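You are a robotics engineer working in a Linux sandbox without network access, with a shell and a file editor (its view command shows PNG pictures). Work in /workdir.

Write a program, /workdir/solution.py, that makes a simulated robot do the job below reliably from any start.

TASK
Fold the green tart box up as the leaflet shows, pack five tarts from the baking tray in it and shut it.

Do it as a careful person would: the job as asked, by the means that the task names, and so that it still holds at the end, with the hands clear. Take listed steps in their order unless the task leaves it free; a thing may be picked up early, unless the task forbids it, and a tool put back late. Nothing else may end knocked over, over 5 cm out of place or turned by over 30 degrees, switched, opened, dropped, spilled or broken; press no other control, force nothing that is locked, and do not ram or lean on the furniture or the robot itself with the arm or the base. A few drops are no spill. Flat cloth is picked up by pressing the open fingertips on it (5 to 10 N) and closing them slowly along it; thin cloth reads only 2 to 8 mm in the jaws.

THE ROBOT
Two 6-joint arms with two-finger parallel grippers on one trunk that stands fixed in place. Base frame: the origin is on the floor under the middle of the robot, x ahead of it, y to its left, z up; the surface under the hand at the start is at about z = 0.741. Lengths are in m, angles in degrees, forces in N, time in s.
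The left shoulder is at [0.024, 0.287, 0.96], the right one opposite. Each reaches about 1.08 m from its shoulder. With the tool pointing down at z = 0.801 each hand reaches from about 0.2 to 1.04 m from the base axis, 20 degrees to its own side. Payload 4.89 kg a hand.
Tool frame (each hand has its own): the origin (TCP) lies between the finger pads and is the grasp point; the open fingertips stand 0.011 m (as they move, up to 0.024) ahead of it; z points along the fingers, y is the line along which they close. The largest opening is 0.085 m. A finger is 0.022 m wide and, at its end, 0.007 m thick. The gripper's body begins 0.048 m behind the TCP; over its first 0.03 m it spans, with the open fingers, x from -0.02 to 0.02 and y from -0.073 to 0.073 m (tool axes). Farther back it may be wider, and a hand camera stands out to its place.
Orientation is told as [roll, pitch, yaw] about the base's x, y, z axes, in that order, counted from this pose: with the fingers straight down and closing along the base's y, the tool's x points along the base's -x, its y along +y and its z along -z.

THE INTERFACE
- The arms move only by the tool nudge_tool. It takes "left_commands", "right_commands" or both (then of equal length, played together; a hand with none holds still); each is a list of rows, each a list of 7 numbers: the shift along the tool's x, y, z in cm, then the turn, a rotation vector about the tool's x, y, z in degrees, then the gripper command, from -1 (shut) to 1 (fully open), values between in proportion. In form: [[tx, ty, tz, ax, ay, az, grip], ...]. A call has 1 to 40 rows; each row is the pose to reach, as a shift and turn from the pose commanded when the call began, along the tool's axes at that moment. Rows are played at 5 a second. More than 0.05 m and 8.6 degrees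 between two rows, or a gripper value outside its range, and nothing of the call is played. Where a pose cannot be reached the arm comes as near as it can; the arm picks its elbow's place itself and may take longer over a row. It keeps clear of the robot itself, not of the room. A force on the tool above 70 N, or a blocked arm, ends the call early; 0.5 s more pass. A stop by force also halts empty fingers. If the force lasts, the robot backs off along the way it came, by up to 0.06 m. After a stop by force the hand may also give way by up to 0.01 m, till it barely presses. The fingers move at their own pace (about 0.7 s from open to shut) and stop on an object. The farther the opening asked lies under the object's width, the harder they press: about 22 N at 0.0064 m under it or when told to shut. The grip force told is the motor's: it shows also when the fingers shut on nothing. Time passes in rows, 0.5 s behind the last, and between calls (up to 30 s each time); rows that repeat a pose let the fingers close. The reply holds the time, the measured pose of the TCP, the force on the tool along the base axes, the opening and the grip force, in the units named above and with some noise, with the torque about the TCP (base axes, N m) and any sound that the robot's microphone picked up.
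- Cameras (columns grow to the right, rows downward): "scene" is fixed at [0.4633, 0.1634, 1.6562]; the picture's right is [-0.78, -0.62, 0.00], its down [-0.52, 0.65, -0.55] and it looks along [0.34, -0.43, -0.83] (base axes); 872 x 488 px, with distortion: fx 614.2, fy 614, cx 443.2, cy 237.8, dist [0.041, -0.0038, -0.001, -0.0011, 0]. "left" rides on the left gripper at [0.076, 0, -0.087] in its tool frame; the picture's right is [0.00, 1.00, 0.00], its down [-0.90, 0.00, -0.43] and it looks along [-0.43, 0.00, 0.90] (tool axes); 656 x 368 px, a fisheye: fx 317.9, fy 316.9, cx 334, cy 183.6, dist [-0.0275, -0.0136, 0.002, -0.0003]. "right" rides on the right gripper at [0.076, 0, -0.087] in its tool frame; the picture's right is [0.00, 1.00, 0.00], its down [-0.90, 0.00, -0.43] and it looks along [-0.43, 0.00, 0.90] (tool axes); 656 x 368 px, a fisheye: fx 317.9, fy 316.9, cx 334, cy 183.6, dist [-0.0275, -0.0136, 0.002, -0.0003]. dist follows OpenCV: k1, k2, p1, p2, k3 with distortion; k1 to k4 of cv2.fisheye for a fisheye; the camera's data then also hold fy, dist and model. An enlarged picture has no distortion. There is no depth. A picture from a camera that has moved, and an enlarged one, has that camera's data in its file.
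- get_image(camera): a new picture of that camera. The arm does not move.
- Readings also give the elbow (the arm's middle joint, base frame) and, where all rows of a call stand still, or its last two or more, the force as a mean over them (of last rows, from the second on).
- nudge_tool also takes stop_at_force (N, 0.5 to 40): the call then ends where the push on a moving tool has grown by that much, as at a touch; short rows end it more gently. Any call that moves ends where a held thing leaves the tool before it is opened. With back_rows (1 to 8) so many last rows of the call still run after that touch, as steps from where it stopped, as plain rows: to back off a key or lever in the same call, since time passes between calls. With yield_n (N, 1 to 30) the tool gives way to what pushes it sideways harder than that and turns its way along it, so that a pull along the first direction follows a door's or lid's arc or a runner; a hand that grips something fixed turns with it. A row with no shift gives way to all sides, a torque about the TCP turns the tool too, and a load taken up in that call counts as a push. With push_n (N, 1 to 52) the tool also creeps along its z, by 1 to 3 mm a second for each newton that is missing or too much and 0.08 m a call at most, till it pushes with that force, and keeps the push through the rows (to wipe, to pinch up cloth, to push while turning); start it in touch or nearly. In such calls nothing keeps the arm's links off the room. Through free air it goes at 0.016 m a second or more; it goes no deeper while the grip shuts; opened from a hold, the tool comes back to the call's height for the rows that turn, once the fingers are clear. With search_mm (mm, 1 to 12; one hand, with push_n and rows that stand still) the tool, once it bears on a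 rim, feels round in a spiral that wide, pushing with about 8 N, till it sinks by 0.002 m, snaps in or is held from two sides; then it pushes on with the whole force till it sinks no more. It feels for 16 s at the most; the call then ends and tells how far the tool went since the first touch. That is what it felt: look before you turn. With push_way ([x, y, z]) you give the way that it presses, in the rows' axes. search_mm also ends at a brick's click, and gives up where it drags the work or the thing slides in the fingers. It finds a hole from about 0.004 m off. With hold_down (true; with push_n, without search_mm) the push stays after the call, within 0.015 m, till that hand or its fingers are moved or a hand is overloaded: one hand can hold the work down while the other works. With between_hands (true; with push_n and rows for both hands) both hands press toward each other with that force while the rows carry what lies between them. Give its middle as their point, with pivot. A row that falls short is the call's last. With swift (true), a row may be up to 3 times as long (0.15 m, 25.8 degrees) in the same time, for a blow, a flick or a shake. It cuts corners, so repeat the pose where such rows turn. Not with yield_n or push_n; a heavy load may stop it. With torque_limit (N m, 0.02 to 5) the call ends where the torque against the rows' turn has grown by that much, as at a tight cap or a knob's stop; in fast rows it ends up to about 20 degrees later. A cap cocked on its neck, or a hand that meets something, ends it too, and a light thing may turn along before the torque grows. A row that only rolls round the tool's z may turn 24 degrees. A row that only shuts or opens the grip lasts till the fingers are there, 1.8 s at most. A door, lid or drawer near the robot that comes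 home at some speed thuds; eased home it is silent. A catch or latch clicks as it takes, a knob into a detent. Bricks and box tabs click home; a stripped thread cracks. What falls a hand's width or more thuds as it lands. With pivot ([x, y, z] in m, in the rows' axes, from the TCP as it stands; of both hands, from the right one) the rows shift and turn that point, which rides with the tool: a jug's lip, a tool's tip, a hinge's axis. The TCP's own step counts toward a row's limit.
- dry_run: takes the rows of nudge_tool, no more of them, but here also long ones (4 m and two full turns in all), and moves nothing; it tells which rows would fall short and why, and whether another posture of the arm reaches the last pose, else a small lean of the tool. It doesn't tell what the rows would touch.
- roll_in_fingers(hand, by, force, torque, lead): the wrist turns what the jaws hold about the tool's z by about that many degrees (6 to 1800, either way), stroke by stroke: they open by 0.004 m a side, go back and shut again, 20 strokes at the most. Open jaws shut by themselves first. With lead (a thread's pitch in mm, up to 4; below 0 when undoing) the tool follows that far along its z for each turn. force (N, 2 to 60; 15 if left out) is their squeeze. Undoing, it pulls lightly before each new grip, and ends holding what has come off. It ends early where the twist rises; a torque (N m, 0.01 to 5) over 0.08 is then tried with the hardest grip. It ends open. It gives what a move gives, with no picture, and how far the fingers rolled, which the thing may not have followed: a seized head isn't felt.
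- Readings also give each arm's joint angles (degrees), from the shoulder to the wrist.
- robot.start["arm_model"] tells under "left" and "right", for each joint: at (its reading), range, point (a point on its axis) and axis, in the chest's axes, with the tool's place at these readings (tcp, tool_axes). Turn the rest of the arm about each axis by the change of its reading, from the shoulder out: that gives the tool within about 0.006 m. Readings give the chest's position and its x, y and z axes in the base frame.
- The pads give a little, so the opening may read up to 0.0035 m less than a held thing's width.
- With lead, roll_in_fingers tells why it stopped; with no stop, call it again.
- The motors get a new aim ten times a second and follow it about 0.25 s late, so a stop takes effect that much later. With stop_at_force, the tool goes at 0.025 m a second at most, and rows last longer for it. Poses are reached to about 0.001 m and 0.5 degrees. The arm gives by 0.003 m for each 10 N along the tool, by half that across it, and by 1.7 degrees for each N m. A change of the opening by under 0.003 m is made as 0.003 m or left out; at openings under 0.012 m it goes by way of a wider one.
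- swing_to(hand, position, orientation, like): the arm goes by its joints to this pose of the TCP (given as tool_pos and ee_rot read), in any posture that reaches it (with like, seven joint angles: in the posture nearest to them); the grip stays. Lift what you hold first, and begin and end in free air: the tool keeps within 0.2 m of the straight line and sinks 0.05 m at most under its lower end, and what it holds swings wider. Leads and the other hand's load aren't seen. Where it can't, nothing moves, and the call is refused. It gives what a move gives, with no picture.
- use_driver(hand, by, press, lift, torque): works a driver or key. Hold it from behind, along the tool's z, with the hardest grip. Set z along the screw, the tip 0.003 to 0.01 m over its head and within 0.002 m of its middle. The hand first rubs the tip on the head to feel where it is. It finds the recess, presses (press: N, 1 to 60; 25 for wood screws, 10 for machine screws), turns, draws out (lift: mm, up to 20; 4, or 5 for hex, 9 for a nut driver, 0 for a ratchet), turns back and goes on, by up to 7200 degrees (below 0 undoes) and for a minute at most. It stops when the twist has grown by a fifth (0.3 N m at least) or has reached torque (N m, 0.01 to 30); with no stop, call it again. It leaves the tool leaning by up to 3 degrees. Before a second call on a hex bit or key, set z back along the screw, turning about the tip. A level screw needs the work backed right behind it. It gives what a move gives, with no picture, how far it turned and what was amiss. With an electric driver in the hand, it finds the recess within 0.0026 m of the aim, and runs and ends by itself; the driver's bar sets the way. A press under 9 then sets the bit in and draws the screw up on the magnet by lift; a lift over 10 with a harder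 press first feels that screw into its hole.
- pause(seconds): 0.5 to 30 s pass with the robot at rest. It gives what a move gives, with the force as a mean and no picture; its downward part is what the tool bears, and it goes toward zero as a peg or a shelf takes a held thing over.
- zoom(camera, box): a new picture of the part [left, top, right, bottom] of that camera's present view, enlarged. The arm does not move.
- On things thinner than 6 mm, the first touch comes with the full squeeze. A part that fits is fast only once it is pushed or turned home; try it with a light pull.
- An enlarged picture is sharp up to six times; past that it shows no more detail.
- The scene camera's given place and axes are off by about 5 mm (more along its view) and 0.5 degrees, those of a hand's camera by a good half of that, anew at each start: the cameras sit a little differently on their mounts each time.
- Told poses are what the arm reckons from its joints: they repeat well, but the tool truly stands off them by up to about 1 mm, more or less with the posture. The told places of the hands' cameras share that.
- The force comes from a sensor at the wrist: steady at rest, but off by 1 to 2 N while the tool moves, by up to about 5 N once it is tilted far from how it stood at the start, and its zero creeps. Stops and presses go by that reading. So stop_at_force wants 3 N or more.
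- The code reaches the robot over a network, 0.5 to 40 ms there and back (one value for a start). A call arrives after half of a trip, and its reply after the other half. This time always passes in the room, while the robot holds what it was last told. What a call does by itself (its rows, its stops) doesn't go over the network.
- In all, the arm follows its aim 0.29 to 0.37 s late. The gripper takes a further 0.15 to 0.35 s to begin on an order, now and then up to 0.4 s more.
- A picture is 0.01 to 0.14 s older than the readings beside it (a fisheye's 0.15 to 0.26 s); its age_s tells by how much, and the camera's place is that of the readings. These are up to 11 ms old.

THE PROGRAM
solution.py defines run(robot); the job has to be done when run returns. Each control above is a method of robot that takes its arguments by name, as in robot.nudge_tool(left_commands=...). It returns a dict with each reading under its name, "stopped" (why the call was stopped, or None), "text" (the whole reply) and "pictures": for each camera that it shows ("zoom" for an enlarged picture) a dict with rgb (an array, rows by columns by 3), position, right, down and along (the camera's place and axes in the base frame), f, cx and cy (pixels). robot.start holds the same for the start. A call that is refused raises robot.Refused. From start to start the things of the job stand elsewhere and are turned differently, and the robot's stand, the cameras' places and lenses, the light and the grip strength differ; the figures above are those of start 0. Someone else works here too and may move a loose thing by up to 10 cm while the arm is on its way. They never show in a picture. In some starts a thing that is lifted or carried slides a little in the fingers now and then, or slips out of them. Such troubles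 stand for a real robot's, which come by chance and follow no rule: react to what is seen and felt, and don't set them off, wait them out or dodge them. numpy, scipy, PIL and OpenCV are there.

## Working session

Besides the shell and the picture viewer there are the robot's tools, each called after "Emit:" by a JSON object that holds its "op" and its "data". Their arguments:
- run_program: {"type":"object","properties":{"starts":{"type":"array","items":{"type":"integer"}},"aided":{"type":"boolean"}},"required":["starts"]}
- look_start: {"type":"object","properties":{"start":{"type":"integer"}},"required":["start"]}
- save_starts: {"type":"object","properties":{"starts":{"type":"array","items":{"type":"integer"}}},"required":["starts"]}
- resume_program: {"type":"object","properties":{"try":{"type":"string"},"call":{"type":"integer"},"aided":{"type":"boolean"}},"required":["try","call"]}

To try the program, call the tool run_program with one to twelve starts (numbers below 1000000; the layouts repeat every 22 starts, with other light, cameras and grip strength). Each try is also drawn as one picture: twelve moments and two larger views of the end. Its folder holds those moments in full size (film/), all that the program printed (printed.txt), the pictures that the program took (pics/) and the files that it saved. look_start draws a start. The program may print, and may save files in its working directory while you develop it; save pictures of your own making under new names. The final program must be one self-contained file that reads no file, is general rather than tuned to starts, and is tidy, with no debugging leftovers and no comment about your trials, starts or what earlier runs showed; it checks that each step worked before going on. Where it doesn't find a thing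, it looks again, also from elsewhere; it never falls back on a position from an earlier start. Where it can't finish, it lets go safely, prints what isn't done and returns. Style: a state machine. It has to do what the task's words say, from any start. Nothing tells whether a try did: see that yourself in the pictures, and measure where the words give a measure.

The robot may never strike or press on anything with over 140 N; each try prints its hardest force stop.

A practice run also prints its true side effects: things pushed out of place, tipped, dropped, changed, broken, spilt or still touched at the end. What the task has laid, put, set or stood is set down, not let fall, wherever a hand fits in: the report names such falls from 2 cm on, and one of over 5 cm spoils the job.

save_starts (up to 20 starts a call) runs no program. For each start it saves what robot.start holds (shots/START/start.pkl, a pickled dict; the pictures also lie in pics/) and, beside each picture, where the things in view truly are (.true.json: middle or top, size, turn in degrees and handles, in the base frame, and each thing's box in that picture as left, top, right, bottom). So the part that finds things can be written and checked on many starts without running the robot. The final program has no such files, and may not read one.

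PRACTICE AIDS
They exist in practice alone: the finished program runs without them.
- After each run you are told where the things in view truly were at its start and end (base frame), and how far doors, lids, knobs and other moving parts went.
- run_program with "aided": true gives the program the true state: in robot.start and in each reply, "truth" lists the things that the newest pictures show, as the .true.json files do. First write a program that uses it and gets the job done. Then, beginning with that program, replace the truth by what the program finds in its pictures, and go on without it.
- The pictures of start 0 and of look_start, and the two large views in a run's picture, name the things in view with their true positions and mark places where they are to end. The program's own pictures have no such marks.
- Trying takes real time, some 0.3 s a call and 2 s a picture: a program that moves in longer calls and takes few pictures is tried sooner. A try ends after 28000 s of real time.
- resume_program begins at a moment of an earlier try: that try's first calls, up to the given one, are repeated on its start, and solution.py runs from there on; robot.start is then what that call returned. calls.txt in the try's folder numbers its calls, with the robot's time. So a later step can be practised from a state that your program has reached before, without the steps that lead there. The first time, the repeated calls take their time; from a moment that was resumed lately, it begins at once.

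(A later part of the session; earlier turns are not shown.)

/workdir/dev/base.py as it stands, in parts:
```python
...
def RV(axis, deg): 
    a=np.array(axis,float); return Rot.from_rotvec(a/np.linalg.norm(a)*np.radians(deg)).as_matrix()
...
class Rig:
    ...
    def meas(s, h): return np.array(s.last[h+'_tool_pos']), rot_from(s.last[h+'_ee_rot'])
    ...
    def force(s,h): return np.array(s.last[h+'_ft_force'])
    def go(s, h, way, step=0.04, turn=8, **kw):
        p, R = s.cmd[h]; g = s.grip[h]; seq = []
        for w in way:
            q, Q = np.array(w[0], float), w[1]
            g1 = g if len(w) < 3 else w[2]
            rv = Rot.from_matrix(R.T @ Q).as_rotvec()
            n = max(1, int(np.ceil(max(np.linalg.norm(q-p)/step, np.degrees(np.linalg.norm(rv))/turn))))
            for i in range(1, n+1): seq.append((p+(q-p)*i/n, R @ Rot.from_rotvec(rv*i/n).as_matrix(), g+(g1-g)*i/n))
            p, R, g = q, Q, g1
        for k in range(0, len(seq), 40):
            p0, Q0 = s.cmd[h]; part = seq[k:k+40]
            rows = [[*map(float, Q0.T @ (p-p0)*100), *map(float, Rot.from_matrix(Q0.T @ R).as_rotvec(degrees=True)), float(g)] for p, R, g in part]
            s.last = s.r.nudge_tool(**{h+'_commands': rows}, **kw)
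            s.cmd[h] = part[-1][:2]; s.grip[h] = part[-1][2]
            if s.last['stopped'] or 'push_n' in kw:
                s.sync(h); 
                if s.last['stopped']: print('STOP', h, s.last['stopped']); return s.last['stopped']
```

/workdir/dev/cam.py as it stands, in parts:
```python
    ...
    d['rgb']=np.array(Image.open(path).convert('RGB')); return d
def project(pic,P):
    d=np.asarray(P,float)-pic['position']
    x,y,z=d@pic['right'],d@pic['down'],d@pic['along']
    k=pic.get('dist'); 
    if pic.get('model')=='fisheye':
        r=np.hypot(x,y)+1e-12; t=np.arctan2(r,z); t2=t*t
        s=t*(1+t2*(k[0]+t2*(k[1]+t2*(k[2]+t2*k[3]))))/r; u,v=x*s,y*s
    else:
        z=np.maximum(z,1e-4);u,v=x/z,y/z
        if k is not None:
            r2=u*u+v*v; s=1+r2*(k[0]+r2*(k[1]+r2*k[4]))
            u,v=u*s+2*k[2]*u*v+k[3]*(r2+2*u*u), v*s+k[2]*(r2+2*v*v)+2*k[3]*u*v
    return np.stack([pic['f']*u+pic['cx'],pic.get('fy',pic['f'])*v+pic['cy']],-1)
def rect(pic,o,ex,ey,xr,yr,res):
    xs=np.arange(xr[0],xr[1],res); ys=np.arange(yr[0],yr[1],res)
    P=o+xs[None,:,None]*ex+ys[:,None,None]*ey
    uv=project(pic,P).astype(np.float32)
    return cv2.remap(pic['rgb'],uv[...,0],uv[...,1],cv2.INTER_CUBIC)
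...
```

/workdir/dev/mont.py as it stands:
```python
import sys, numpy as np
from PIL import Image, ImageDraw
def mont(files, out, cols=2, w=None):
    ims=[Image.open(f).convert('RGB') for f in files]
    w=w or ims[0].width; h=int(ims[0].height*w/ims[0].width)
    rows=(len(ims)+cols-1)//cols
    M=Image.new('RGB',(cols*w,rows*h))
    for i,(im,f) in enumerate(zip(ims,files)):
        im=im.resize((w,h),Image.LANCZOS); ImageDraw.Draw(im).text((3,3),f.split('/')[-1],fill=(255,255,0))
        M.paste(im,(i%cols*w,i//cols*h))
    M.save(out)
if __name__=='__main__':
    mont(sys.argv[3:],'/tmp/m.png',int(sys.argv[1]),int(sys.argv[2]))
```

View /tmp/m.png

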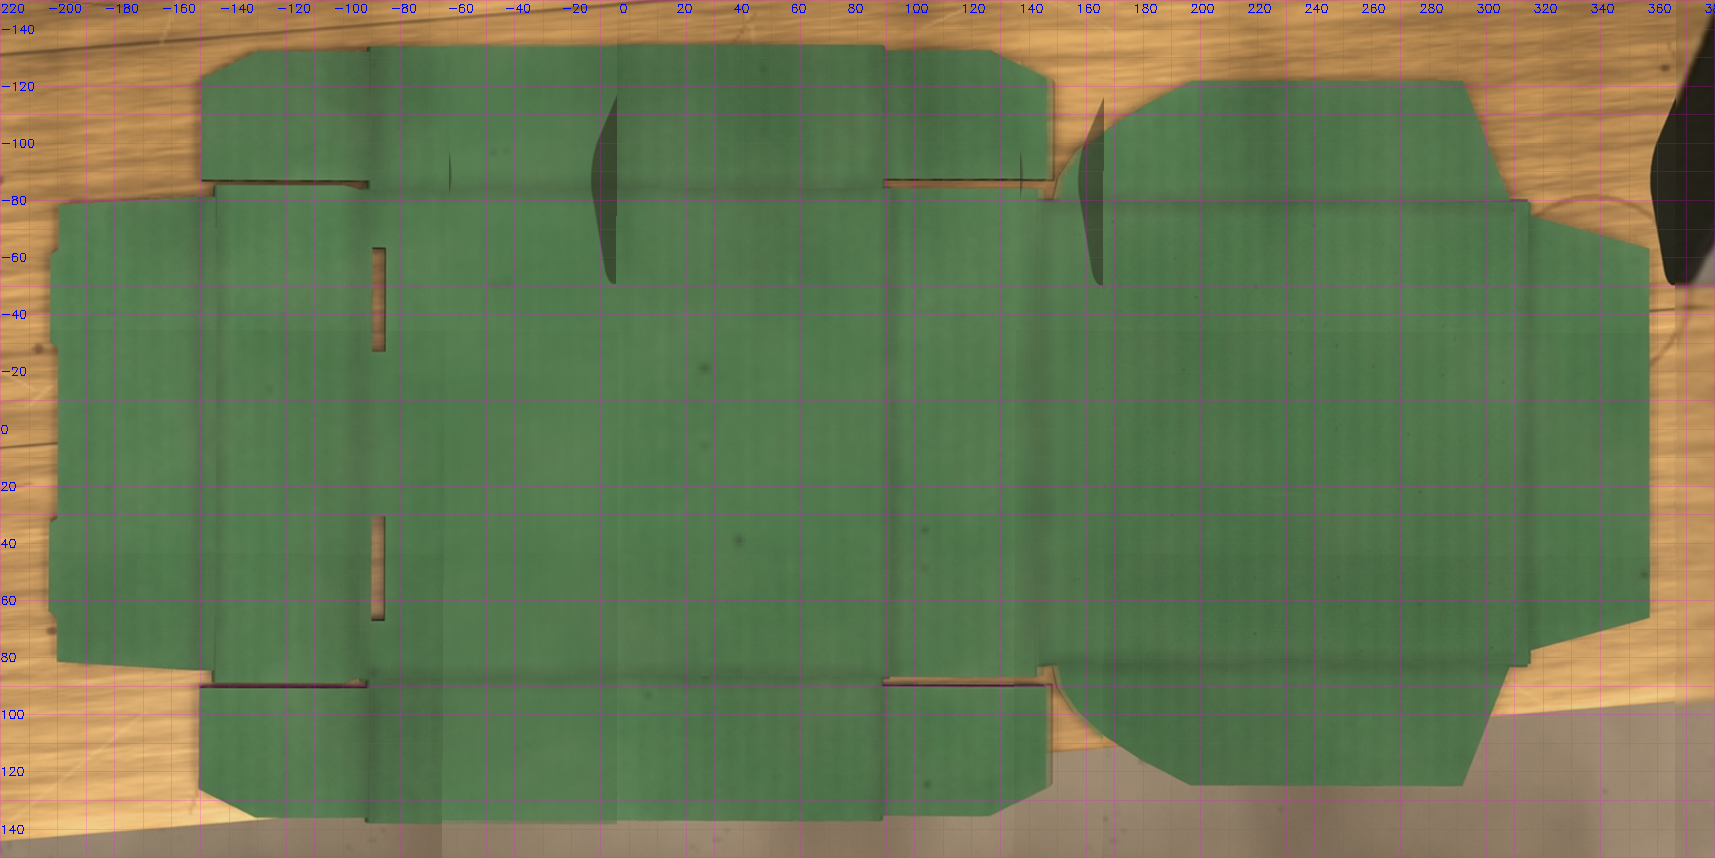

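View /tmp/m2.png

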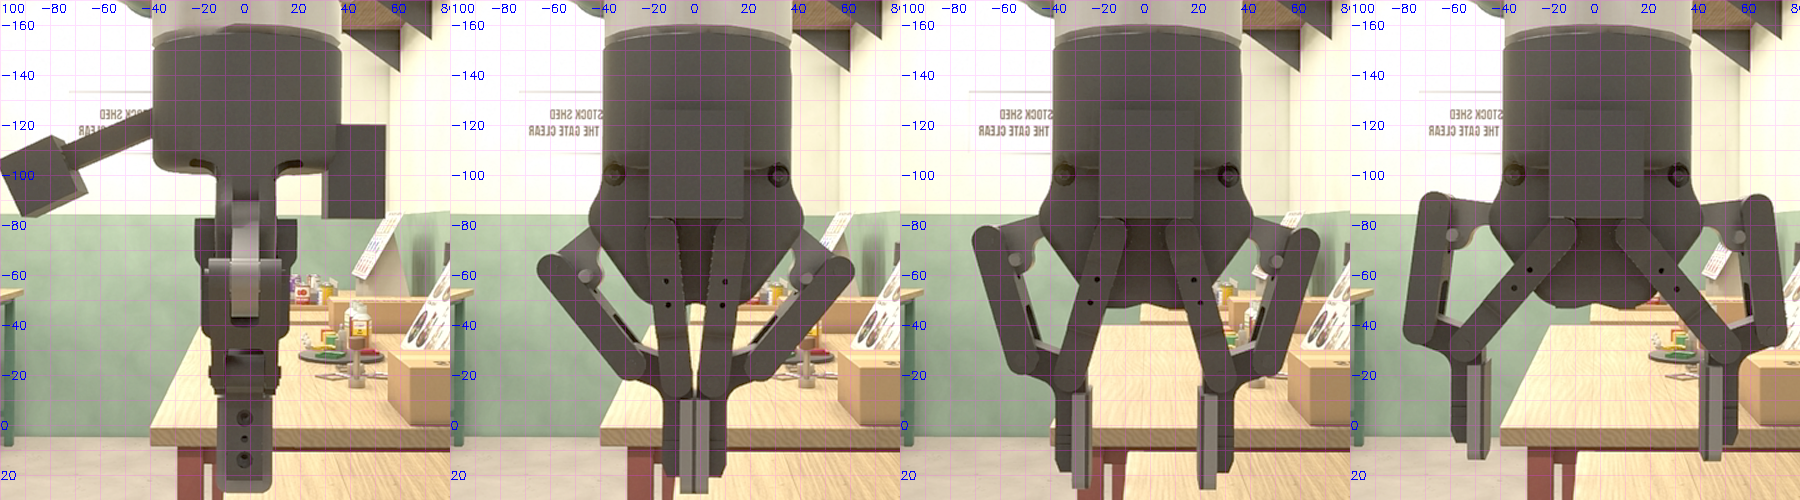

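```bash
cd /workdir
cat >> dev/base.py <<'EOF'
def U(v): v=np.array(v,float); return v/np.linalg.norm(v)
def frame(z,x=None,y=None):
    z=U(z)
    if x is not None: y=U(np.cross(z,x)); x=np.cross(y,z)
    else: x=U(np.cross(y,z)); y=np.cross(z,x)
    return np.stack([x,y,z],1)
AB={'right side':'RS','left side':'LS','right front ear':'RF','left front ear':'LF','right back ear':'RB','left back ear':'LB','front wall':'FW','wall top':'WT','inner wall':'IW','back wall':'BW','lid':'LID','right lid wing':'RW','left lid wing':'LW','lid flap':'FL'}
def angs(r): return {AB[t['name'][15:]]:t['now'] for t in r.get('truth',[]) if 'now' in t}
def boxof(r):
    for t in r.get('truth',[]):
        if t['name']=='green tart box': return t
def show(tag,g,r=None):
    r=r or g.last; b=boxof(r)
    print(tag,'t=%.0f'%g.last['clock'],' '.join(f'{k}{v:.0f}' for k,v in angs(r).items() if abs(v)>=0.5), b and (b['centre'],b['yaw'],b['tilt']),'FL',g.last['left_ft_force'],'FR',g.last['right_ft_force'], g.last.get('sound',''))
EOF
cat > dev/e.py <<'EOF'
def run(robot):
    g=Rig(robot)
    box=boxof(robot.start)
    c=np.array(box['centre']); c[2]=box['foot_top_z'][0]; Rb=RV([0,0,1],box['yaw'])
    W=lambda x,y,z: c+Rb@np.array([x,y,z])/1000
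    def tip(p,R,gr=-1): return (W(*p)-R[:,2]*0.024,R,gr)
    RL=Rb@frame([0,0.6,-1],x=[0,-1,0])
    g.go('left',[tip((0,-60,100),RL),tip((0,-60,15),RL)])
    g.go('left',[tip((0,-60,0),RL)],stop_at_force=5); show('touch',g); print(g.meas('left')[0])
    g.go('left',[g.cmd['left']]*4,push_n=15,push_way=list(RL.T@[0,0,-1]),hold_down=True); show('hold',g); print(g.last['text'])
    RR=Rb@frame([0,0,-1],x=[1,0,0])
    g.go('right',[tip((160,30,100),RR),tip((160,30,10),RR)])
    g.go('right',[tip((160,30,-5),RR)],stop_at_force=4); show('table',g); print(Rb.T@(g.meas('right')[0]-c))
    g.go('right',[tip((160,30,0.7),RR)]*2); show('up',g)
    g.go('right',[tip((145,30,0.7),RR)],step=0.002,stop_at_force=4); show('edge',g); q=Rb.T@(g.meas('right')[0]-c)*1000; print(q)
    r=q[0]-11-86.5-0.3
    arc=lambda a: tip((86.5+11+r*np.cos(np.radians(a)),30,0.7+r*np.sin(np.radians(a))),RR)
    for a in range(0,61,10):
        g.go('right',[arc(max(0,a-5)),arc(a),arc(a),arc(a)]); show('arc%d'%a,g)
    show('pic',g,robot.get_image(camera='scene'))
    g.go('right',[tip((160,30,45),RR)],step=0.005); show('rel',g)
    show('pic',g,robot.get_image(camera='scene'))
    g.last=robot.pause(seconds=20); show('wait',g)
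    show('pic',g,robot.get_image(camera='scene'))
EOF
cat dev/base.py dev/e.py > solution.py
```

```text
(no output)
```

Emit:
{"op": "run_program", "data": {"starts": [11], "aided": true}}

```text
start 11: the program ran to its end; ended at 47 s after 19 calls; force stops 0; side effects: tart box is still touched; picture: runs/004_start11/film.png
truly, at the start (base frame, m): green tart box middle [0.826, -0.027, 0.738], turned 175.0 degrees; tart middle [0.843, 0.318, 0.752], turned 122.0 degrees; green tart box inside top [0.826, -0.028, 0.74], turned 175.0 degrees; tart middle [0.78, 0.277, 0.752], turned -138.0 degrees; tart middle [0.741, 0.338, 0.752], turned -88.0 degrees; tart middle [0.717, 0.237, 0.752], turned -38.0 degrees; tart middle [0.805, 0.378, 0.752], turned 172.0 degrees; green tart box right back ear middle [0.704, -0.133, 0.738], turned to 0.0 degrees (shut 90.0, open 0.0); green tart box right lid wing middle [0.704, -0.249, 0.738], turned to 0.0 degrees (shut 90.0, open 0.0); green tart box right side middle [0.714, -0.017, 0.738], turned to 0.0 degrees (shut 90.0, open 0.0); green tart box back wall middle [0.815, -0.144, 0.738], turned to -0.0 degrees (shut 90.0, open 0.0); green tart box lid middle [0.806, -0.255, 0.738], turned to 0.0 degrees (shut 90.0, open 0.0); baking tray middle [0.761, 0.308, 0.742], turned 122.0 degrees; green tart box right front ear middle [0.725, 0.1, 0.738], turned to -0.0 degrees (shut 90.0, open 0.0); green tart box lid flap middle [0.796, -0.362, 0.738], turned to 0.0 degrees (shut 90.0, open 0.0); green tart box left lid wing middle [0.907, -0.267, 0.738], turned to 0.0 degrees (shut 90.0, open 0.0)
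truly, at the end (base frame, m): green tart box middle [0.828, -0.027, 0.738], turned 175.0 degrees; tart middle [0.843, 0.318, 0.752], turned 122.0 degrees; green tart box inside top [0.828, -0.028, 0.74], turned 175.0 degrees; tart middle [0.78, 0.277, 0.752], turned -138.0 degrees; tart middle [0.741, 0.338, 0.752], turned -88.0 degrees; tart middle [0.717, 0.237, 0.752], turned -38.0 degrees; tart middle [0.805, 0.378, 0.752], turned 172.0 degrees; green tart box front wall middle [0.837, 0.09, 0.738], turned to 0.0 degrees (shut 90.0, open 0.0); green tart box wall top middle [0.84, 0.119, 0.738], turned to -0.0 degrees (shut 90.0, open 0.0); green tart box right side middle [0.716, -0.017, 0.738], turned to 0.0 degrees (shut 90.0, open 0.0); green tart box inner wall middle [0.842, 0.148, 0.738], turned to -0.0 degrees (shut 90.0, open 0.0); green tart box right back ear middle [0.707, -0.134, 0.738], turned to 0.0 degrees (shut 90.0, open 0.0); green tart box right front ear middle [0.726, 0.1, 0.738], turned to 0.0 degrees (shut 90.0, open 0.0); green tart box left front ear middle [0.949, 0.082, 0.738], turned to 0.0 degrees (shut 90.0, open 0.0); green tart box left side middle [0.94, -0.036, 0.738], turned to 0.0 degrees (shut 90.0, open 0.0); green tart box back wall middle [0.818, -0.143, 0.738], turned to -0.0 degrees (shut 90.0, open 0.0)
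truly, parts that move: green tart box right back ear turns from 90 (shut) to 0 (open) degrees: 0 at the start, 0 to 0 on the way, 0 at the end; green tart box right lid wing turns from 90 (shut) to 0 (open) degrees: 0 at the start, 0 to 0 on the way, 0 at the end; green tart box right side turns from 90 (shut) to 0 (open) degrees: 0 at the start, 0 to 0 on the way, 0 at the end; green tart box back wall turns from 90 (shut) to 0 (open) degrees: -0 at the start, -0 to -0 on the way, -0 at the end; green tart box lid turns from 90 (shut) to 0 (open) degrees: 0 at the start, 0 to 0 on the way, 0 at the end; green tart box right front ear turns from 90 (shut) to 0 (open) degrees: -0 at the start, -0 to -0 on the way, 0 at the end; green tart box lid flap turns from 90 (shut) to 0 (open) degrees: 0 at the start, 0 to 0 on the way, 0 at the end; green tart box left lid wing turns from 90 (shut) to 0 (open) degrees: 0 at the start, 0 to 0 on the way, 0 at the end
5, 2.7, 16.4]
left_mean force: [-3.33, 2.72, 12.51]
left_still pressing with: 15
left_wrist_torque: [-0.32, 0.14, 0.01]
left_opening: 0.0
left_grasp_force: 12.3
left_joint angles: [8.3, 61.1, 0.0, 59.0, 122.3, 58.8, -86.0]
left_elbow: [0.4269, 0.3591, 1.1649]
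right_tool_pos: [0.5858, -0.1537, 1.0075]
right_ee_rot: [-0.1, 0.0, 0.1]
right_ft_force: [-0.1, -0.2, 0.0]
right_mean force: [-0.04, -0.11, -0.12]
right_wrist_torque: [0.04, -0.02, 0.01]
right_opening: 0.0852
right_grasp_force: 0.1
right_joint angles: [13.7, 14.0, 0.0, 94.3, 108.3, 90.0, 13.6]
right_elbow: [0.158, -0.3891, 1.3719]
left joints allow a turn about the tool's z of: [90.0, -260.0]
chest position: [-0.0005, -0.0001, 0.9598]
chest axes: [[1.0, 0.0, 0.0005], [0.0, 1.0, 0.0], [-0.0005, 0.0, 1.0]]
STOP right stopped in row 1 (right hand): the force on the tool changed by as much as was asked; the commanded pose now lies on the row's line, as far along as the tool got
table t=10  ([0.826, -0.027, 0.738], 175.0, 0) FL [-3.8, 2.7, 14.8] FR [0.2, -0.2, 0.2] 
[0.1612 0.0303 0.0231]
up t=12  ([0.826, -0.027, 0.738], 175.0, 0) FL [-3.6, 2.6, 14.7] FR [0.0, -0.1, 0.3] 
STOP right stopped in row 8 (right hand): the force on the tool changed by as much as was asked; the commanded pose now lies on the row's line, as far along as the tool got
edge t=14  ([0.828, -0.026, 0.738], 175.0, 0) FL [-0.6, 3.2, 14.2] FR [-0.3, 0.0, 0.0] 
[147.9388  30.1083  24.5   ]
arc0 t=15  ([0.828, -0.026, 0.738], 175.0, 0) FL [-0.3, 2.9, 14.4] FR [0.2, -0.3, 0.1] 
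arc10 t=17  ([0.828, -0.026, 0.738], 175.0, 0) FL [-0.4, 3.1, 14.0] FR [0.3, -0.6, -0.3] 
arc20 t=18  ([0.828, -0.026, 0.738], 175.0, 0) FL [-0.2, 3.0, 14.0] FR [-0.1, -0.2, -0.4] 
arc30 t=20  ([0.828, -0.026, 0.738], 175.0, 0) FL [-0.2, 2.8, 13.8] FR [0.0, -0.3, -0.1] 
arc40 t=21  ([0.828, -0.026, 0.738], 175.0, 0) FL [-0.3, 2.9, 14.1] FR [-0.1, -0.3, -0.6] 
arc50 t=22  ([0.828, -0.026, 0.738], 175.0, 0) FL [-0.3, 2.9, 14.0] FR [-0.1, 0.0, -0.2] 
arc60 t=24  ([0.828, -0.026, 0.738], 175.0, 0) FL [-0.3, 3.1, 14.3] FR [-0.2, -0.1, -0.6] 
pic t=24  ([0.828, -0.026, 0.738], 175.0, 0) FL [-0.3, 3.1, 14.3] FR [-0.2, -0.1, -0.6] 
rel t=26  ([0.828, -0.026, 0.738], 175.0, 0) FL [-0.2, 2.8, 13.9] FR [0.4, -0.2, 0.0] 
pic t=26  ([0.828, -0.026, 0.738], 175.0, 0) FL [-0.2, 2.8, 13.9] FR [0.4, -0.2, 0.0] 
wait t=47  ([0.828, -0.027, 0.738], 175.0, 0) FL [0.1, 2.8, 14.0] FR [0.4, -0.3, -0.2] 
pic t=47  ([0.828, -0.027, 0.738], 175.0, 0) FL [0.1, 2.8, 14.0] FR [0.4, -0.3, -0.2]
```

```bash
cd /workdir; cat > dev/e.py <<'EOF'
def run(robot):
    g=Rig(robot)
    box=boxof(robot.start)
    c=np.array(box['centre']); c[2]=0.7365; Rb=RV([0,0,1],box['yaw'])
    W=lambda x,y,z: c+Rb@np.array([x,y,z])/1000
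    def tip(p,R,gr=-1): return (W(*p)-R[:,2]*0.024,R,gr)
    RL=Rb@frame([0,0.6,-1],x=[0,-1,0])
    g.go('left',[tip((0,-60,100),RL),tip((0,-60,15),RL)])
    g.go('left',[tip((0,-60,0),RL)],stop_at_force=5,step=0.002); show('touch',g); print(g.meas('left')[0])
    g.go('left',[g.cmd['left']]*4,push_n=20,push_way=list(RL.T@[0,0,-1]),hold_down=True); show('hold',g)
    RR=Rb@frame([0,0,-1],x=[1,0,0])
    g.go('right',[tip((160,50,100),RR),tip((160,50,10),RR),tip((152,50,0.5),RR)])
    def arc(a):
        r=51-1.5-0.03*a
        return tip((86.5+11+r*np.cos(np.radians(a)),50,0.5+r*np.sin(np.radians(a))),RR)
    for a in [0,5,10,20,30,45,60]:
        g.go('right',[arc(a),arc(a),arc(a)],step=0.002); show('arc%d'%a,g); print('   ',g.last['right_mean force'],Rb.T@(g.meas('right')[0]-g.cmd['right'][0])*1000)
    g.go('right',[tip((160,50,45),RR)],step=0.005); show('rel',g)
    g.last=robot.pause(seconds=20); show('wait',g)
EOF
cat dev/base.py dev/e.py > solution.py
```

```text
(no output)
```

Emit:
{"op": "run_program", "data": {"starts": [11], "aided": true}}

```text
start 11: the program ran to its end; ended at 46 s after 13 calls; force stops 0; side effects: tart box is still touched; picture: runs/005_start11/film.png
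truly, at the start (base frame, m): green tart box middle [0.826, -0.027, 0.738], turned 175.0 degrees; tart middle [0.843, 0.318, 0.752], turned 122.0 degrees; green tart box inside top [0.826, -0.028, 0.74], turned 175.0 degrees; tart middle [0.78, 0.277, 0.752], turned -138.0 degrees; tart middle [0.741, 0.338, 0.752], turned -88.0 degrees; tart middle [0.717, 0.237, 0.752], turned -38.0 degrees; tart middle [0.805, 0.378, 0.752], turned 172.0 degrees; green tart box right back ear middle [0.704, -0.133, 0.738], turned to 0.0 degrees (shut 90.0, open 0.0); green tart box right lid wing middle [0.704, -0.249, 0.738], turned to 0.0 degrees (shut 90.0, open 0.0); green tart box right side middle [0.714, -0.017, 0.738], turned to 0.0 degrees (shut 90.0, open 0.0); green tart box back wall middle [0.815, -0.144, 0.738], turned to -0.0 degrees (shut 90.0, open 0.0); green tart box lid middle [0.806, -0.255, 0.738], turned to 0.0 degrees (shut 90.0, open 0.0); baking tray middle [0.761, 0.308, 0.742], turned 122.0 degrees; green tart box right front ear middle [0.725, 0.1, 0.738], turned to -0.0 degrees (shut 90.0, open 0.0); green tart box lid flap middle [0.796, -0.362, 0.738], turned to 0.0 degrees (shut 90.0, open 0.0); green tart box left lid wing middle [0.907, -0.267, 0.738], turned to 0.0 degrees (shut 90.0, open 0.0)
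truly, at the end (base frame, m): green tart box middle [0.827, -0.027, 0.738], turned 175.0 degrees; tart middle [0.843, 0.318, 0.752], turned 122.0 degrees; green tart box inside top [0.827, -0.028, 0.74], turned 175.0 degrees; tart middle [0.78, 0.277, 0.752], turned -138.0 degrees; tart middle [0.741, 0.338, 0.752], turned -88.0 degrees; tart middle [0.717, 0.237, 0.752], turned -38.0 degrees; tart middle [0.805, 0.378, 0.752], turned 172.0 degrees; green tart box front wall middle [0.837, 0.09, 0.738], turned to 0.0 degrees (shut 90.0, open 0.0); green tart box wall top middle [0.84, 0.119, 0.738], turned to -0.0 degrees (shut 90.0, open 0.0); green tart box right side middle [0.715, -0.017, 0.739], turned to 1.4 degrees (shut 90.0, open 0.0); green tart box inner wall middle [0.842, 0.147, 0.738], turned to -0.0 degrees (shut 90.0, open 0.0); green tart box right back ear middle [0.705, -0.133, 0.739], turned to 0.0 degrees (shut 90.0, open 0.0); green tart box right front ear middle [0.726, 0.1, 0.739], turned to 0.0 degrees (shut 90.0, open 0.0); green tart box left front ear middle [0.949, 0.081, 0.738], turned to 0.0 degrees (shut 90.0, open 0.0); green tart box left side middle [0.939, -0.036, 0.738], turned to 0.0 degrees (shut 90.0, open 0.0); green tart box back wall middle [0.817, -0.144, 0.738], turned to 0.0 degrees (shut 90.0, open 0.0)
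truly, parts that move: green tart box right back ear turns from 90 (shut) to 0 (open) degrees: 0 at the start, 0 to 0 on the way, 0 at the end; green tart box right lid wing turns from 90 (shut) to 0 (open) degrees: 0 at the start, 0 to 0 on the way, 0 at the end; green tart box right side turns from 90 (shut) to 0 (open) degrees: 0 at the start, 0 to 1.4 on the way, 1.4 at the end; green tart box back wall turns from 90 (shut) to 0 (open) degrees: -0 at the start, -0 to -0 on the way, 0 at the end; green tart box lid turns from 90 (shut) to 0 (open) degrees: 0 at the start, 0 to 0 on the way, 0 at the end; green tart box right front ear turns from 90 (shut) to 0 (open) degrees: -0 at the start, -0 to -0 on the way, 0 at the end; green tart box lid flap turns from 90 (shut) to 0 (open) degrees: 0 at the start, 0 to 0 on the way, 0 at the end; green tart box left lid wing turns from 90 (shut) to 0 (open) degrees: 0 at the start, 0 to 0 on the way, 0 at the end
STOP left stopped in row 7 (left hand): the force on the tool changed by as much as was asked; the commanded pose now lies on the row's line, as far along as the tool got
touch t=6  ([0.826, -0.027, 0.738], 175.0, 0) FL [0.2, 2.3, 1.4] FR [0.1, 0.0, 0.2] 
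[0.8322 0.0451 0.7663]
hold t=7  ([0.826, -0.027, 0.738], 175.0, 0) FL [-5.9, 3.2, 19.7] FR [0.2, -0.2, 0.1] 
arc0 t=12  ([0.826, -0.027, 0.738], 175.0, 0) FL [-5.0, 2.9, 19.7] FR [-4.0, -1.3, 1.0] 
    [-3.86, -1.29, 0.91] [1.7945 0.1592 0.3   ]
arc5 t=13 RS1 ([0.827, -0.027, 0.738], 175.0, 0) FL [-3.9, 2.9, 20.0] FR [-0.1, 0.1, -0.3] 
    [-0.15, -0.1, -0.17] [ 0.4475 -0.0886 -0.0011]
arc10 t=15 RS1 ([0.827, -0.027, 0.738], 175.0, 0) FL [-3.7, 2.9, 19.9] FR [0.0, -0.2, -0.4] 
    [0.08, -0.26, -0.28] [0.0091 0.4132 0.9565]
arc20 t=17 RS1 ([0.827, -0.027, 0.738], 175.0, 0) FL [-4.0, 2.8, 19.7] FR [0.2, -0.3, -0.1] 
    [0.22, -0.43, -0.1] [ 0.4448 -0.0687  0.4752]
arc30 t=19 RS1 ([0.827, -0.027, 0.738], 175.0, 0) FL [-3.9, 2.8, 19.9] FR [0.0, -0.1, 0.1] 
    [-0.27, -0.2, 0.06] [ 0.4952 -0.101   0.2   ]
arc45 t=21 RS1 ([0.827, -0.027, 0.738], 175.0, 0) FL [-3.8, 2.8, 19.7] FR [-0.1, -0.2, -0.3] 
    [0.07, -0.18, -0.4] [ 0.2984 -0.0187  0.3528]
arc60 t=24 RS1 ([0.827, -0.027, 0.738], 175.0, 0) FL [-3.6, 2.6, 19.9] FR [-0.1, 0.0, -0.2] 
    [-0.12, 0.0, -0.26] [0.3468 0.0972 0.2906]
rel t=26 RS1 ([0.827, -0.027, 0.738], 175.0, 0) FL [-3.4, 2.5, 19.6] FR [0.4, -0.2, -0.3] 
wait t=46 RS1 ([0.827, -0.027, 0.738], 175.0, 0) FL [-2.8, 2.8, 19.8] FR [0.5, -0.2, -0.1]
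```

```bash
cd /workdir; ls runs/005_start11/film; cat > dev/e.py <<'EOF'
def run(robot):
    g=Rig(robot)
    box=boxof(robot.start)
    c=np.array(box['centre']); c[2]=0.7365; Rb=RV([0,0,1],box['yaw'])
    W=lambda x,y,z: c+Rb@np.array([x,y,z])/1000
    def tip(p,R,gr=-1): return (W(*p)-R[:,2]*0.024,R,gr)
    RL=Rb@frame([0,0.6,-1],x=[0,-1,0])
    g.go('left',[tip((0,-60,100),RL),tip((0,-60,15),RL)])
    g.go('left',[tip((0,-60,0),RL)],stop_at_force=5,step=0.002); show('touch',g); print(g.meas('left')[0])
    g.go('left',[g.cmd['left']]*4,push_n=20,push_way=list(RL.T@[0,0,-1]),hold_down=True); show('hold',g)
    RR=Rb@frame([0,0,-1],x=[0,1,0])
    g.go('right',[tip((160,50,100),RR),tip((160,50,10),RR),tip((147,50,0.3),RR)])
    def arc(a):
        r=51-2.5-0.05*a
        return tip((86.5+6.5+r*np.cos(np.radians(a)),50,0.3+r*np.sin(np.radians(a))),RR)
    for a in [0,5,10,20,30,45,60]:
        g.go('right',[arc(a),arc(a),arc(a)],step=0.002); show('arc%d'%a,g); print('   ',g.last['right_mean force'],Rb.T@(g.meas('right')[0]-g.cmd['right'][0])*1000)
        if a in (0,10): zoomat(g,'left',W(135,50,5),50)
    robot.get_image(camera='left')
    g.go('right',[tip((160,50,45),RR)],step=0.005); show('rel',g)
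    g.last=robot.pause(seconds=20); show('wait',g)
EOF
python3 - <<'EOF'
s=open('dev/cam.py').read()
i=s.index('def project'); j=s.index('def rect')
open('dev/base.py','a').write(s[i:j]+'''
def campose(g,cam):
    pic=dict(g.pics[cam])
    if cam!='scene':
        p,R=g.meas(cam); pic.update(position=p+R@[0.076,0,-0.087],right=R[:,1],down=R@[-0.9026,0,-0.4305],along=R@[-0.4305,0,0.9026])
    return pic
def zoomat(g,cam,P,half):
    if not hasattr(g,'pics'): g.pics=dict(g.r.start['pictures'])
    if cam not in g.pics: g.pics[cam]=g.r.get_image(camera=cam)['pictures'][cam]
    pic=campose(g,cam); u,v=project(pic,P); H,Wd=pic['rgb'].shape[:2]
    u=int(np.clip(u,half,Wd-half)); v=int(np.clip(v,half,H-half))
    return g.r.zoom(camera=cam,box=[u-half,v-half,u+half,v+half])
''')
EOF
cat dev/base.py dev/e.py > solution.py
```

```text
00_0s.png
01_6s.png
02_6s.png
03_11s.png
04_11s.png
05_17s.png
06_17s.png
07_24s.png
08_24s.png
09_46s.png
10_46s.png
11_46s.png
```

Emit:
{"op": "run_program", "data": {"starts": [11], "aided": true}}

```text
start 11: the program ran to its end; ended at 48 s after 16 calls; force stops 0; side effects: tart box is still touched; picture: runs/006_start11/film.png
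truly, at the start (base frame, m): green tart box middle [0.826, -0.027, 0.738], turned 175.0 degrees; tart middle [0.843, 0.318, 0.752], turned 122.0 degrees; green tart box inside top [0.826, -0.028, 0.74], turned 175.0 degrees; tart middle [0.78, 0.277, 0.752], turned -138.0 degrees; tart middle [0.741, 0.338, 0.752], turned -88.0 degrees; tart middle [0.717, 0.237, 0.752], turned -38.0 degrees; tart middle [0.805, 0.378, 0.752], turned 172.0 degrees; green tart box right back ear middle [0.704, -0.133, 0.738], turned to 0.0 degrees (shut 90.0, open 0.0); green tart box right lid wing middle [0.704, -0.249, 0.738], turned to 0.0 degrees (shut 90.0, open 0.0); green tart box right side middle [0.714, -0.017, 0.738], turned to 0.0 degrees (shut 90.0, open 0.0); green tart box back wall middle [0.815, -0.144, 0.738], turned to -0.0 degrees (shut 90.0, open 0.0); green tart box lid middle [0.806, -0.255, 0.738], turned to 0.0 degrees (shut 90.0, open 0.0); baking tray middle [0.761, 0.308, 0.742], turned 122.0 degrees; green tart box right front ear middle [0.725, 0.1, 0.738], turned to -0.0 degrees (shut 90.0, open 0.0); green tart box lid flap middle [0.796, -0.362, 0.738], turned to 0.0 degrees (shut 90.0, open 0.0); green tart box left lid wing middle [0.907, -0.267, 0.738], turned to 0.0 degrees (shut 90.0, open 0.0)
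truly, at the end (base frame, m): green tart box middle [0.827, -0.027, 0.738], turned 176.0 degrees; tart middle [0.843, 0.318, 0.752], turned 122.0 degrees; green tart box inside top [0.827, -0.029, 0.74], turned 176.0 degrees; tart middle [0.78, 0.277, 0.752], turned -138.0 degrees; tart middle [0.741, 0.338, 0.752], turned -88.0 degrees; tart middle [0.717, 0.237, 0.752], turned -38.0 degrees; green tart box front wall middle [0.836, 0.09, 0.738], turned to 0.2 degrees (shut 90.0, open 0.0); green tart box wall top middle [0.838, 0.119, 0.738], turned to -0.0 degrees (shut 90.0, open 0.0); green tart box right side middle [0.715, -0.018, 0.738], turned to 0.1 degrees (shut 90.0, open 0.0); green tart box inner wall middle [0.841, 0.147, 0.738], turned to -0.0 degrees (shut 90.0, open 0.0); green tart box right back ear middle [0.706, -0.135, 0.738], turned to 0.2 degrees (shut 90.0, open 0.0); green tart box right front ear middle [0.725, 0.099, 0.738], turned to 0.4 degrees (shut 90.0, open 0.0); green tart box left front ear middle [0.948, 0.081, 0.738], turned to 0.1 degrees (shut 90.0, open 0.0); green tart box left side middle [0.939, -0.036, 0.738], turned to 0.1 degrees (shut 90.0, open 0.0); green tart box back wall middle [0.818, -0.144, 0.738], turned to -0.0 degrees (shut 90.0, open 0.0); green tart box right lid wing middle [0.707, -0.251, 0.738], turned to 0.0 degrees (shut 90.0, open 0.0)
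truly, parts that move: green tart box right back ear turns from 90 (shut) to 0 (open) degrees: 0 at the start, 0 to 0.2 on the way, 0.2 at the end; green tart box right lid wing turns from 90 (shut) to 0 (open) degrees: 0 at the start, 0 to 0 on the way, 0 at the end; green tart box right side turns from 90 (shut) to 0 (open) degrees: 0 at the start, 0 to 0.1 on the way, 0.1 at the end; green tart box back wall turns from 90 (shut) to 0 (open) degrees: -0 at the start, -0 to -0 on the way, -0 at the end; green tart box lid turns from 90 (shut) to 0 (open) degrees: 0 at the start, 0 to 0 on the way, 0 at the end; green tart box right front ear turns from 90 (shut) to 0 (open) degrees: -0 at the start, -0 to 0.4 on the way, 0.4 at the end; green tart box lid flap turns from 90 (shut) to 0 (open) degrees: 0 at the start, 0 to 0 on the way, 0 at the end; green tart box left lid wing turns from 90 (shut) to 0 (open) degrees: 0 at the start, 0 to 0 on the way, 0 at the end
STOP left stopped in row 7 (left hand): the force on the tool changed by as much as was asked; the commanded pose now lies on the row's line, as far along as the tool got
touch t=6  ([0.826, -0.027, 0.738], 175.0, 0) FL [-0.3, 2.1, 1.3] FR [0.0, 0.1, 0.1] 
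[0.8325 0.0452 0.7663]
hold t=7  ([0.826, -0.027, 0.738], 175.0, 0) FL [-6.2, 2.8, 19.7] FR [0.1, 0.1, 0.1] 
arc0 t=13  ([0.826, -0.027, 0.738], 175.0, 0) FL [-5.4, 2.9, 19.2] FR [-1.8, -0.7, 3.3] 
    [-1.89, -0.84, 3.24] [ 1.3261 -0.4634  1.7   ]
arc5 t=14  ([0.826, -0.027, 0.738], 175.0, 0) FL [-5.5, 2.7, 19.4] FR [-0.1, -0.2, -0.3] 
    [-0.16, -0.07, -0.34] [0.1048 0.0945 0.6947]
arc10 t=16  ([0.826, -0.027, 0.738], 175.0, 0) FL [-5.5, 2.7, 19.8] FR [0.3, 0.0, -0.1] 
    [0.27, -0.13, -0.14] [ 0.5106 -0.04    0.5649]
arc20 t=18  ([0.826, -0.027, 0.738], 175.0, 0) FL [-5.3, 2.7, 19.7] FR [-0.1, -0.4, 0.1] 
    [0.03, -0.19, -0.22] [0.5298 0.0323 0.654 ]
arc30 t=20  ([0.826, -0.027, 0.738], 175.0, 0) FL [-5.1, 2.3, 19.5] FR [0.2, -0.2, 0.1] 
    [0.16, -0.34, 0.05] [ 0.603  -0.6065  1.    ]
arc45 t=22  ([0.826, -0.027, 0.738], 175.0, 0) FL [-5.0, 2.6, 19.4] FR [-0.2, -0.3, -0.2] 
    [-0.3, -0.19, -0.23] [0.7188 0.0087 0.6963]
arc60 t=25  ([0.827, -0.027, 0.738], 176.0, 0) FL [-4.7, 2.1, 19.9] FR [0.3, -0.1, -0.3] 
    [0.22, 0.04, -0.17] [1.1302 0.0773 0.5958]
rel t=27  ([0.827, -0.027, 0.738], 176.0, 0) FL [-4.7, 1.9, 20.2] FR [0.6, 0.0, -0.2] 
wait t=48  ([0.827, -0.027, 0.738], 176.0, 0) FL [-3.7, 1.7, 19.8] FR [0.6, 0.0, -0.1]
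```

```bash
cd /workdir; ls runs/006_start11/pics | grep png | tr '\n' ' '; python3 dev/mont.py 2 656 runs/006_start11/pics/*zoom.png;  python3 -c "
from PIL import Image; print(Image.open('runs/006_start11/film/05_18s.png').size)"; ls runs/006_start11/film
```

```text
000_left.png 000_right.png 000_scene.png 008_zoom.png 011_zoom.png 018_left.png (640, 400)
00_0s.png
01_6s.png
02_6s.png
03_11s.png
04_11s.png
05_18s.png
06_18s.png
07_25s.png
08_25s.png
09_48s.png
10_48s.png
11_48s.png
```

View /tmp/m.png

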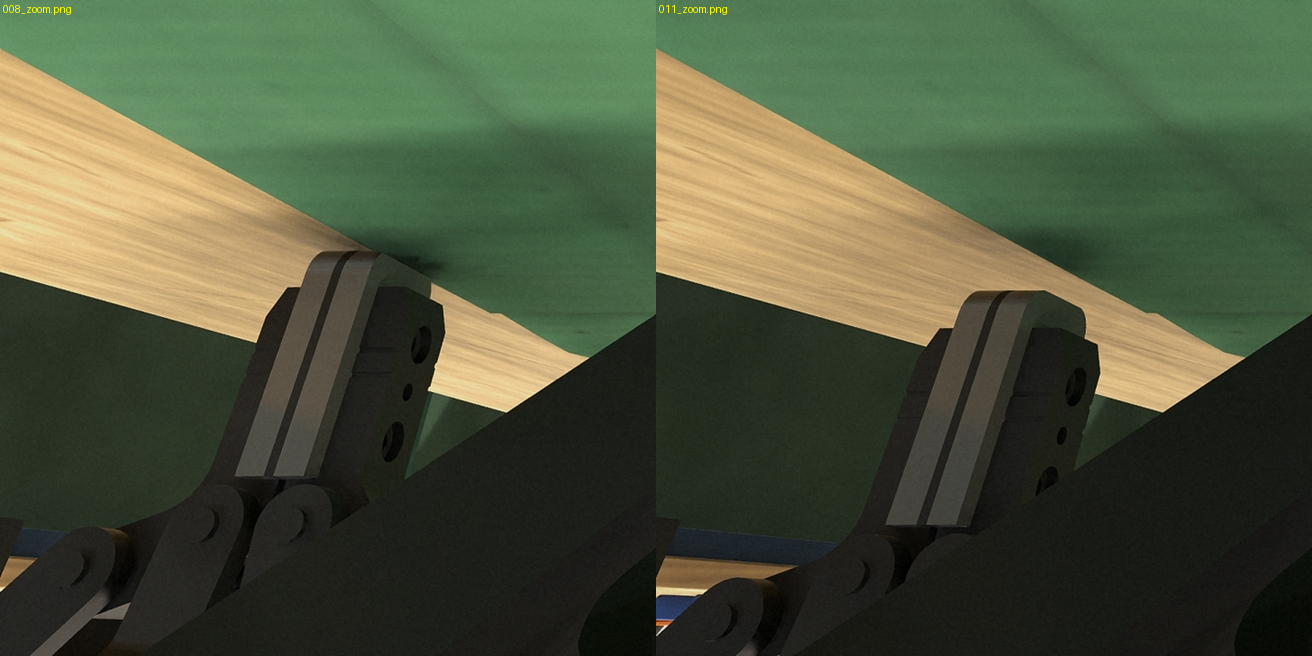

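```bash
cd /workdir; sed -i "s/if s.last\['stopped'\]: print('STOP', h, s.last\['stopped'\]); return s.last\['stopped'\]/if s.last['stopped']:\n                    if 'as was asked' not in s.last['stopped']: print('STOP', h, s.last['stopped'])\n                    return s.last['stopped']/" dev/base.py
cat > dev/e.py <<'EOF'
def run(robot):
    g=Rig(robot)
    box=boxof(robot.start)
    c=np.array(box['centre']); c[2]=0.7365; Rb=RV([0,0,1],box['yaw'])
    W=lambda x,y,z: c+Rb@np.array([x,y,z])/1000
    def tip(p,R,gr=-1,off=(0,0,24)): return (W(*p)-R@np.array(off)/1000,R,gr)
    RL=Rb@frame([0,0.6,-1],x=[1,0,0])
    g.go('left',[tip((0,-50,100),RL),tip((0,-50,15),RL)])
    g.go('left',[tip((0,-50,0),RL)],stop_at_force=5,step=0.002)
    g.go('left',[g.cmd['left']]*4,push_n=25,push_way=list(RL.T@[0,0,-1]),hold_down=True); show('hold',g)
    V=[('back',frame([0,0,-1],x=[0,1,0]),-1,(0,-6.5,24)),
       ('side',frame([0,0,-1],x=[1,0,0]),-1,(-11,0,24)),
       ('back over10',frame([0.176,0,-1],x=[0,1,0]),-1,(0,-6.5,24)),
       ('back away8',frame([-0.14,0,-1],x=[0,1,0]),-1,(0,-6.5,25.8)),
       ('open away5',frame([-0.09,0,-1],x=[0,1,0]),1,(0,-49,11+8.5)),
       ('open inner',frame([0.07,0,-1],x=[0,1,0]),1,(0,42.5,11))]
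    for name,R,gr,off in V:
        if name=='open away5': continue
        RR=Rb@R; T=lambda x,z: tip((x,45,z),RR,gr,off)
        b=boxof(g.last); c[:2]=b['centre'][:2]
        g.go('right',[T(150,60),T(150,60),T(143,8),T(143,8)])
        g.go('right',[T(143,-5)],stop_at_force=3,step=0.001)
        p,Q=g.meas('right'); z0=(p+Q@np.array(off)/1000-c)[2]*1000
        print(name,'z0 %.1f'%z0,g.force('right'))
        for x,z in [(141,-0.5),(137,-0.5),(135.5,-0.5),(134,-0.5),(133.5,1),(133,3),(132,6),(131,10)]:
            g.go('right',[T(x,z+z0)]*2,step=0.002)
            p,Q=g.meas('right')
            print('   ',x,z,np.round(Rb.T@g.force('right'),1),np.round(Rb.T@g.force('left'),1),np.round(Rb.T@(p+Q@np.array(off)/1000-c)*1000,1),angs(g.last).get('RS'),boxof(g.last)['centre'],g.last['right_opening'])
        g.go('right',[T(150,10),T(150,40)]); print('   released',angs(g.last).get('RS'))
        if angs(g.last)['RS']>0.5:
            RR=Rb@V[0][1]; g.go('right',[tip((150,45,50),RR)]*4+[tip((128,45,50),RR),tip((128,45,10),RR)]); g.go('right',[tip((128,45,1),RR)],step=0.003); g.go('right',[tip((128,45,50),RR)]);print('   pressed',angs(g.last).get('RS'))
EOF
cat dev/base.py dev/e.py > solution.py
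```

```text
(no output)
```

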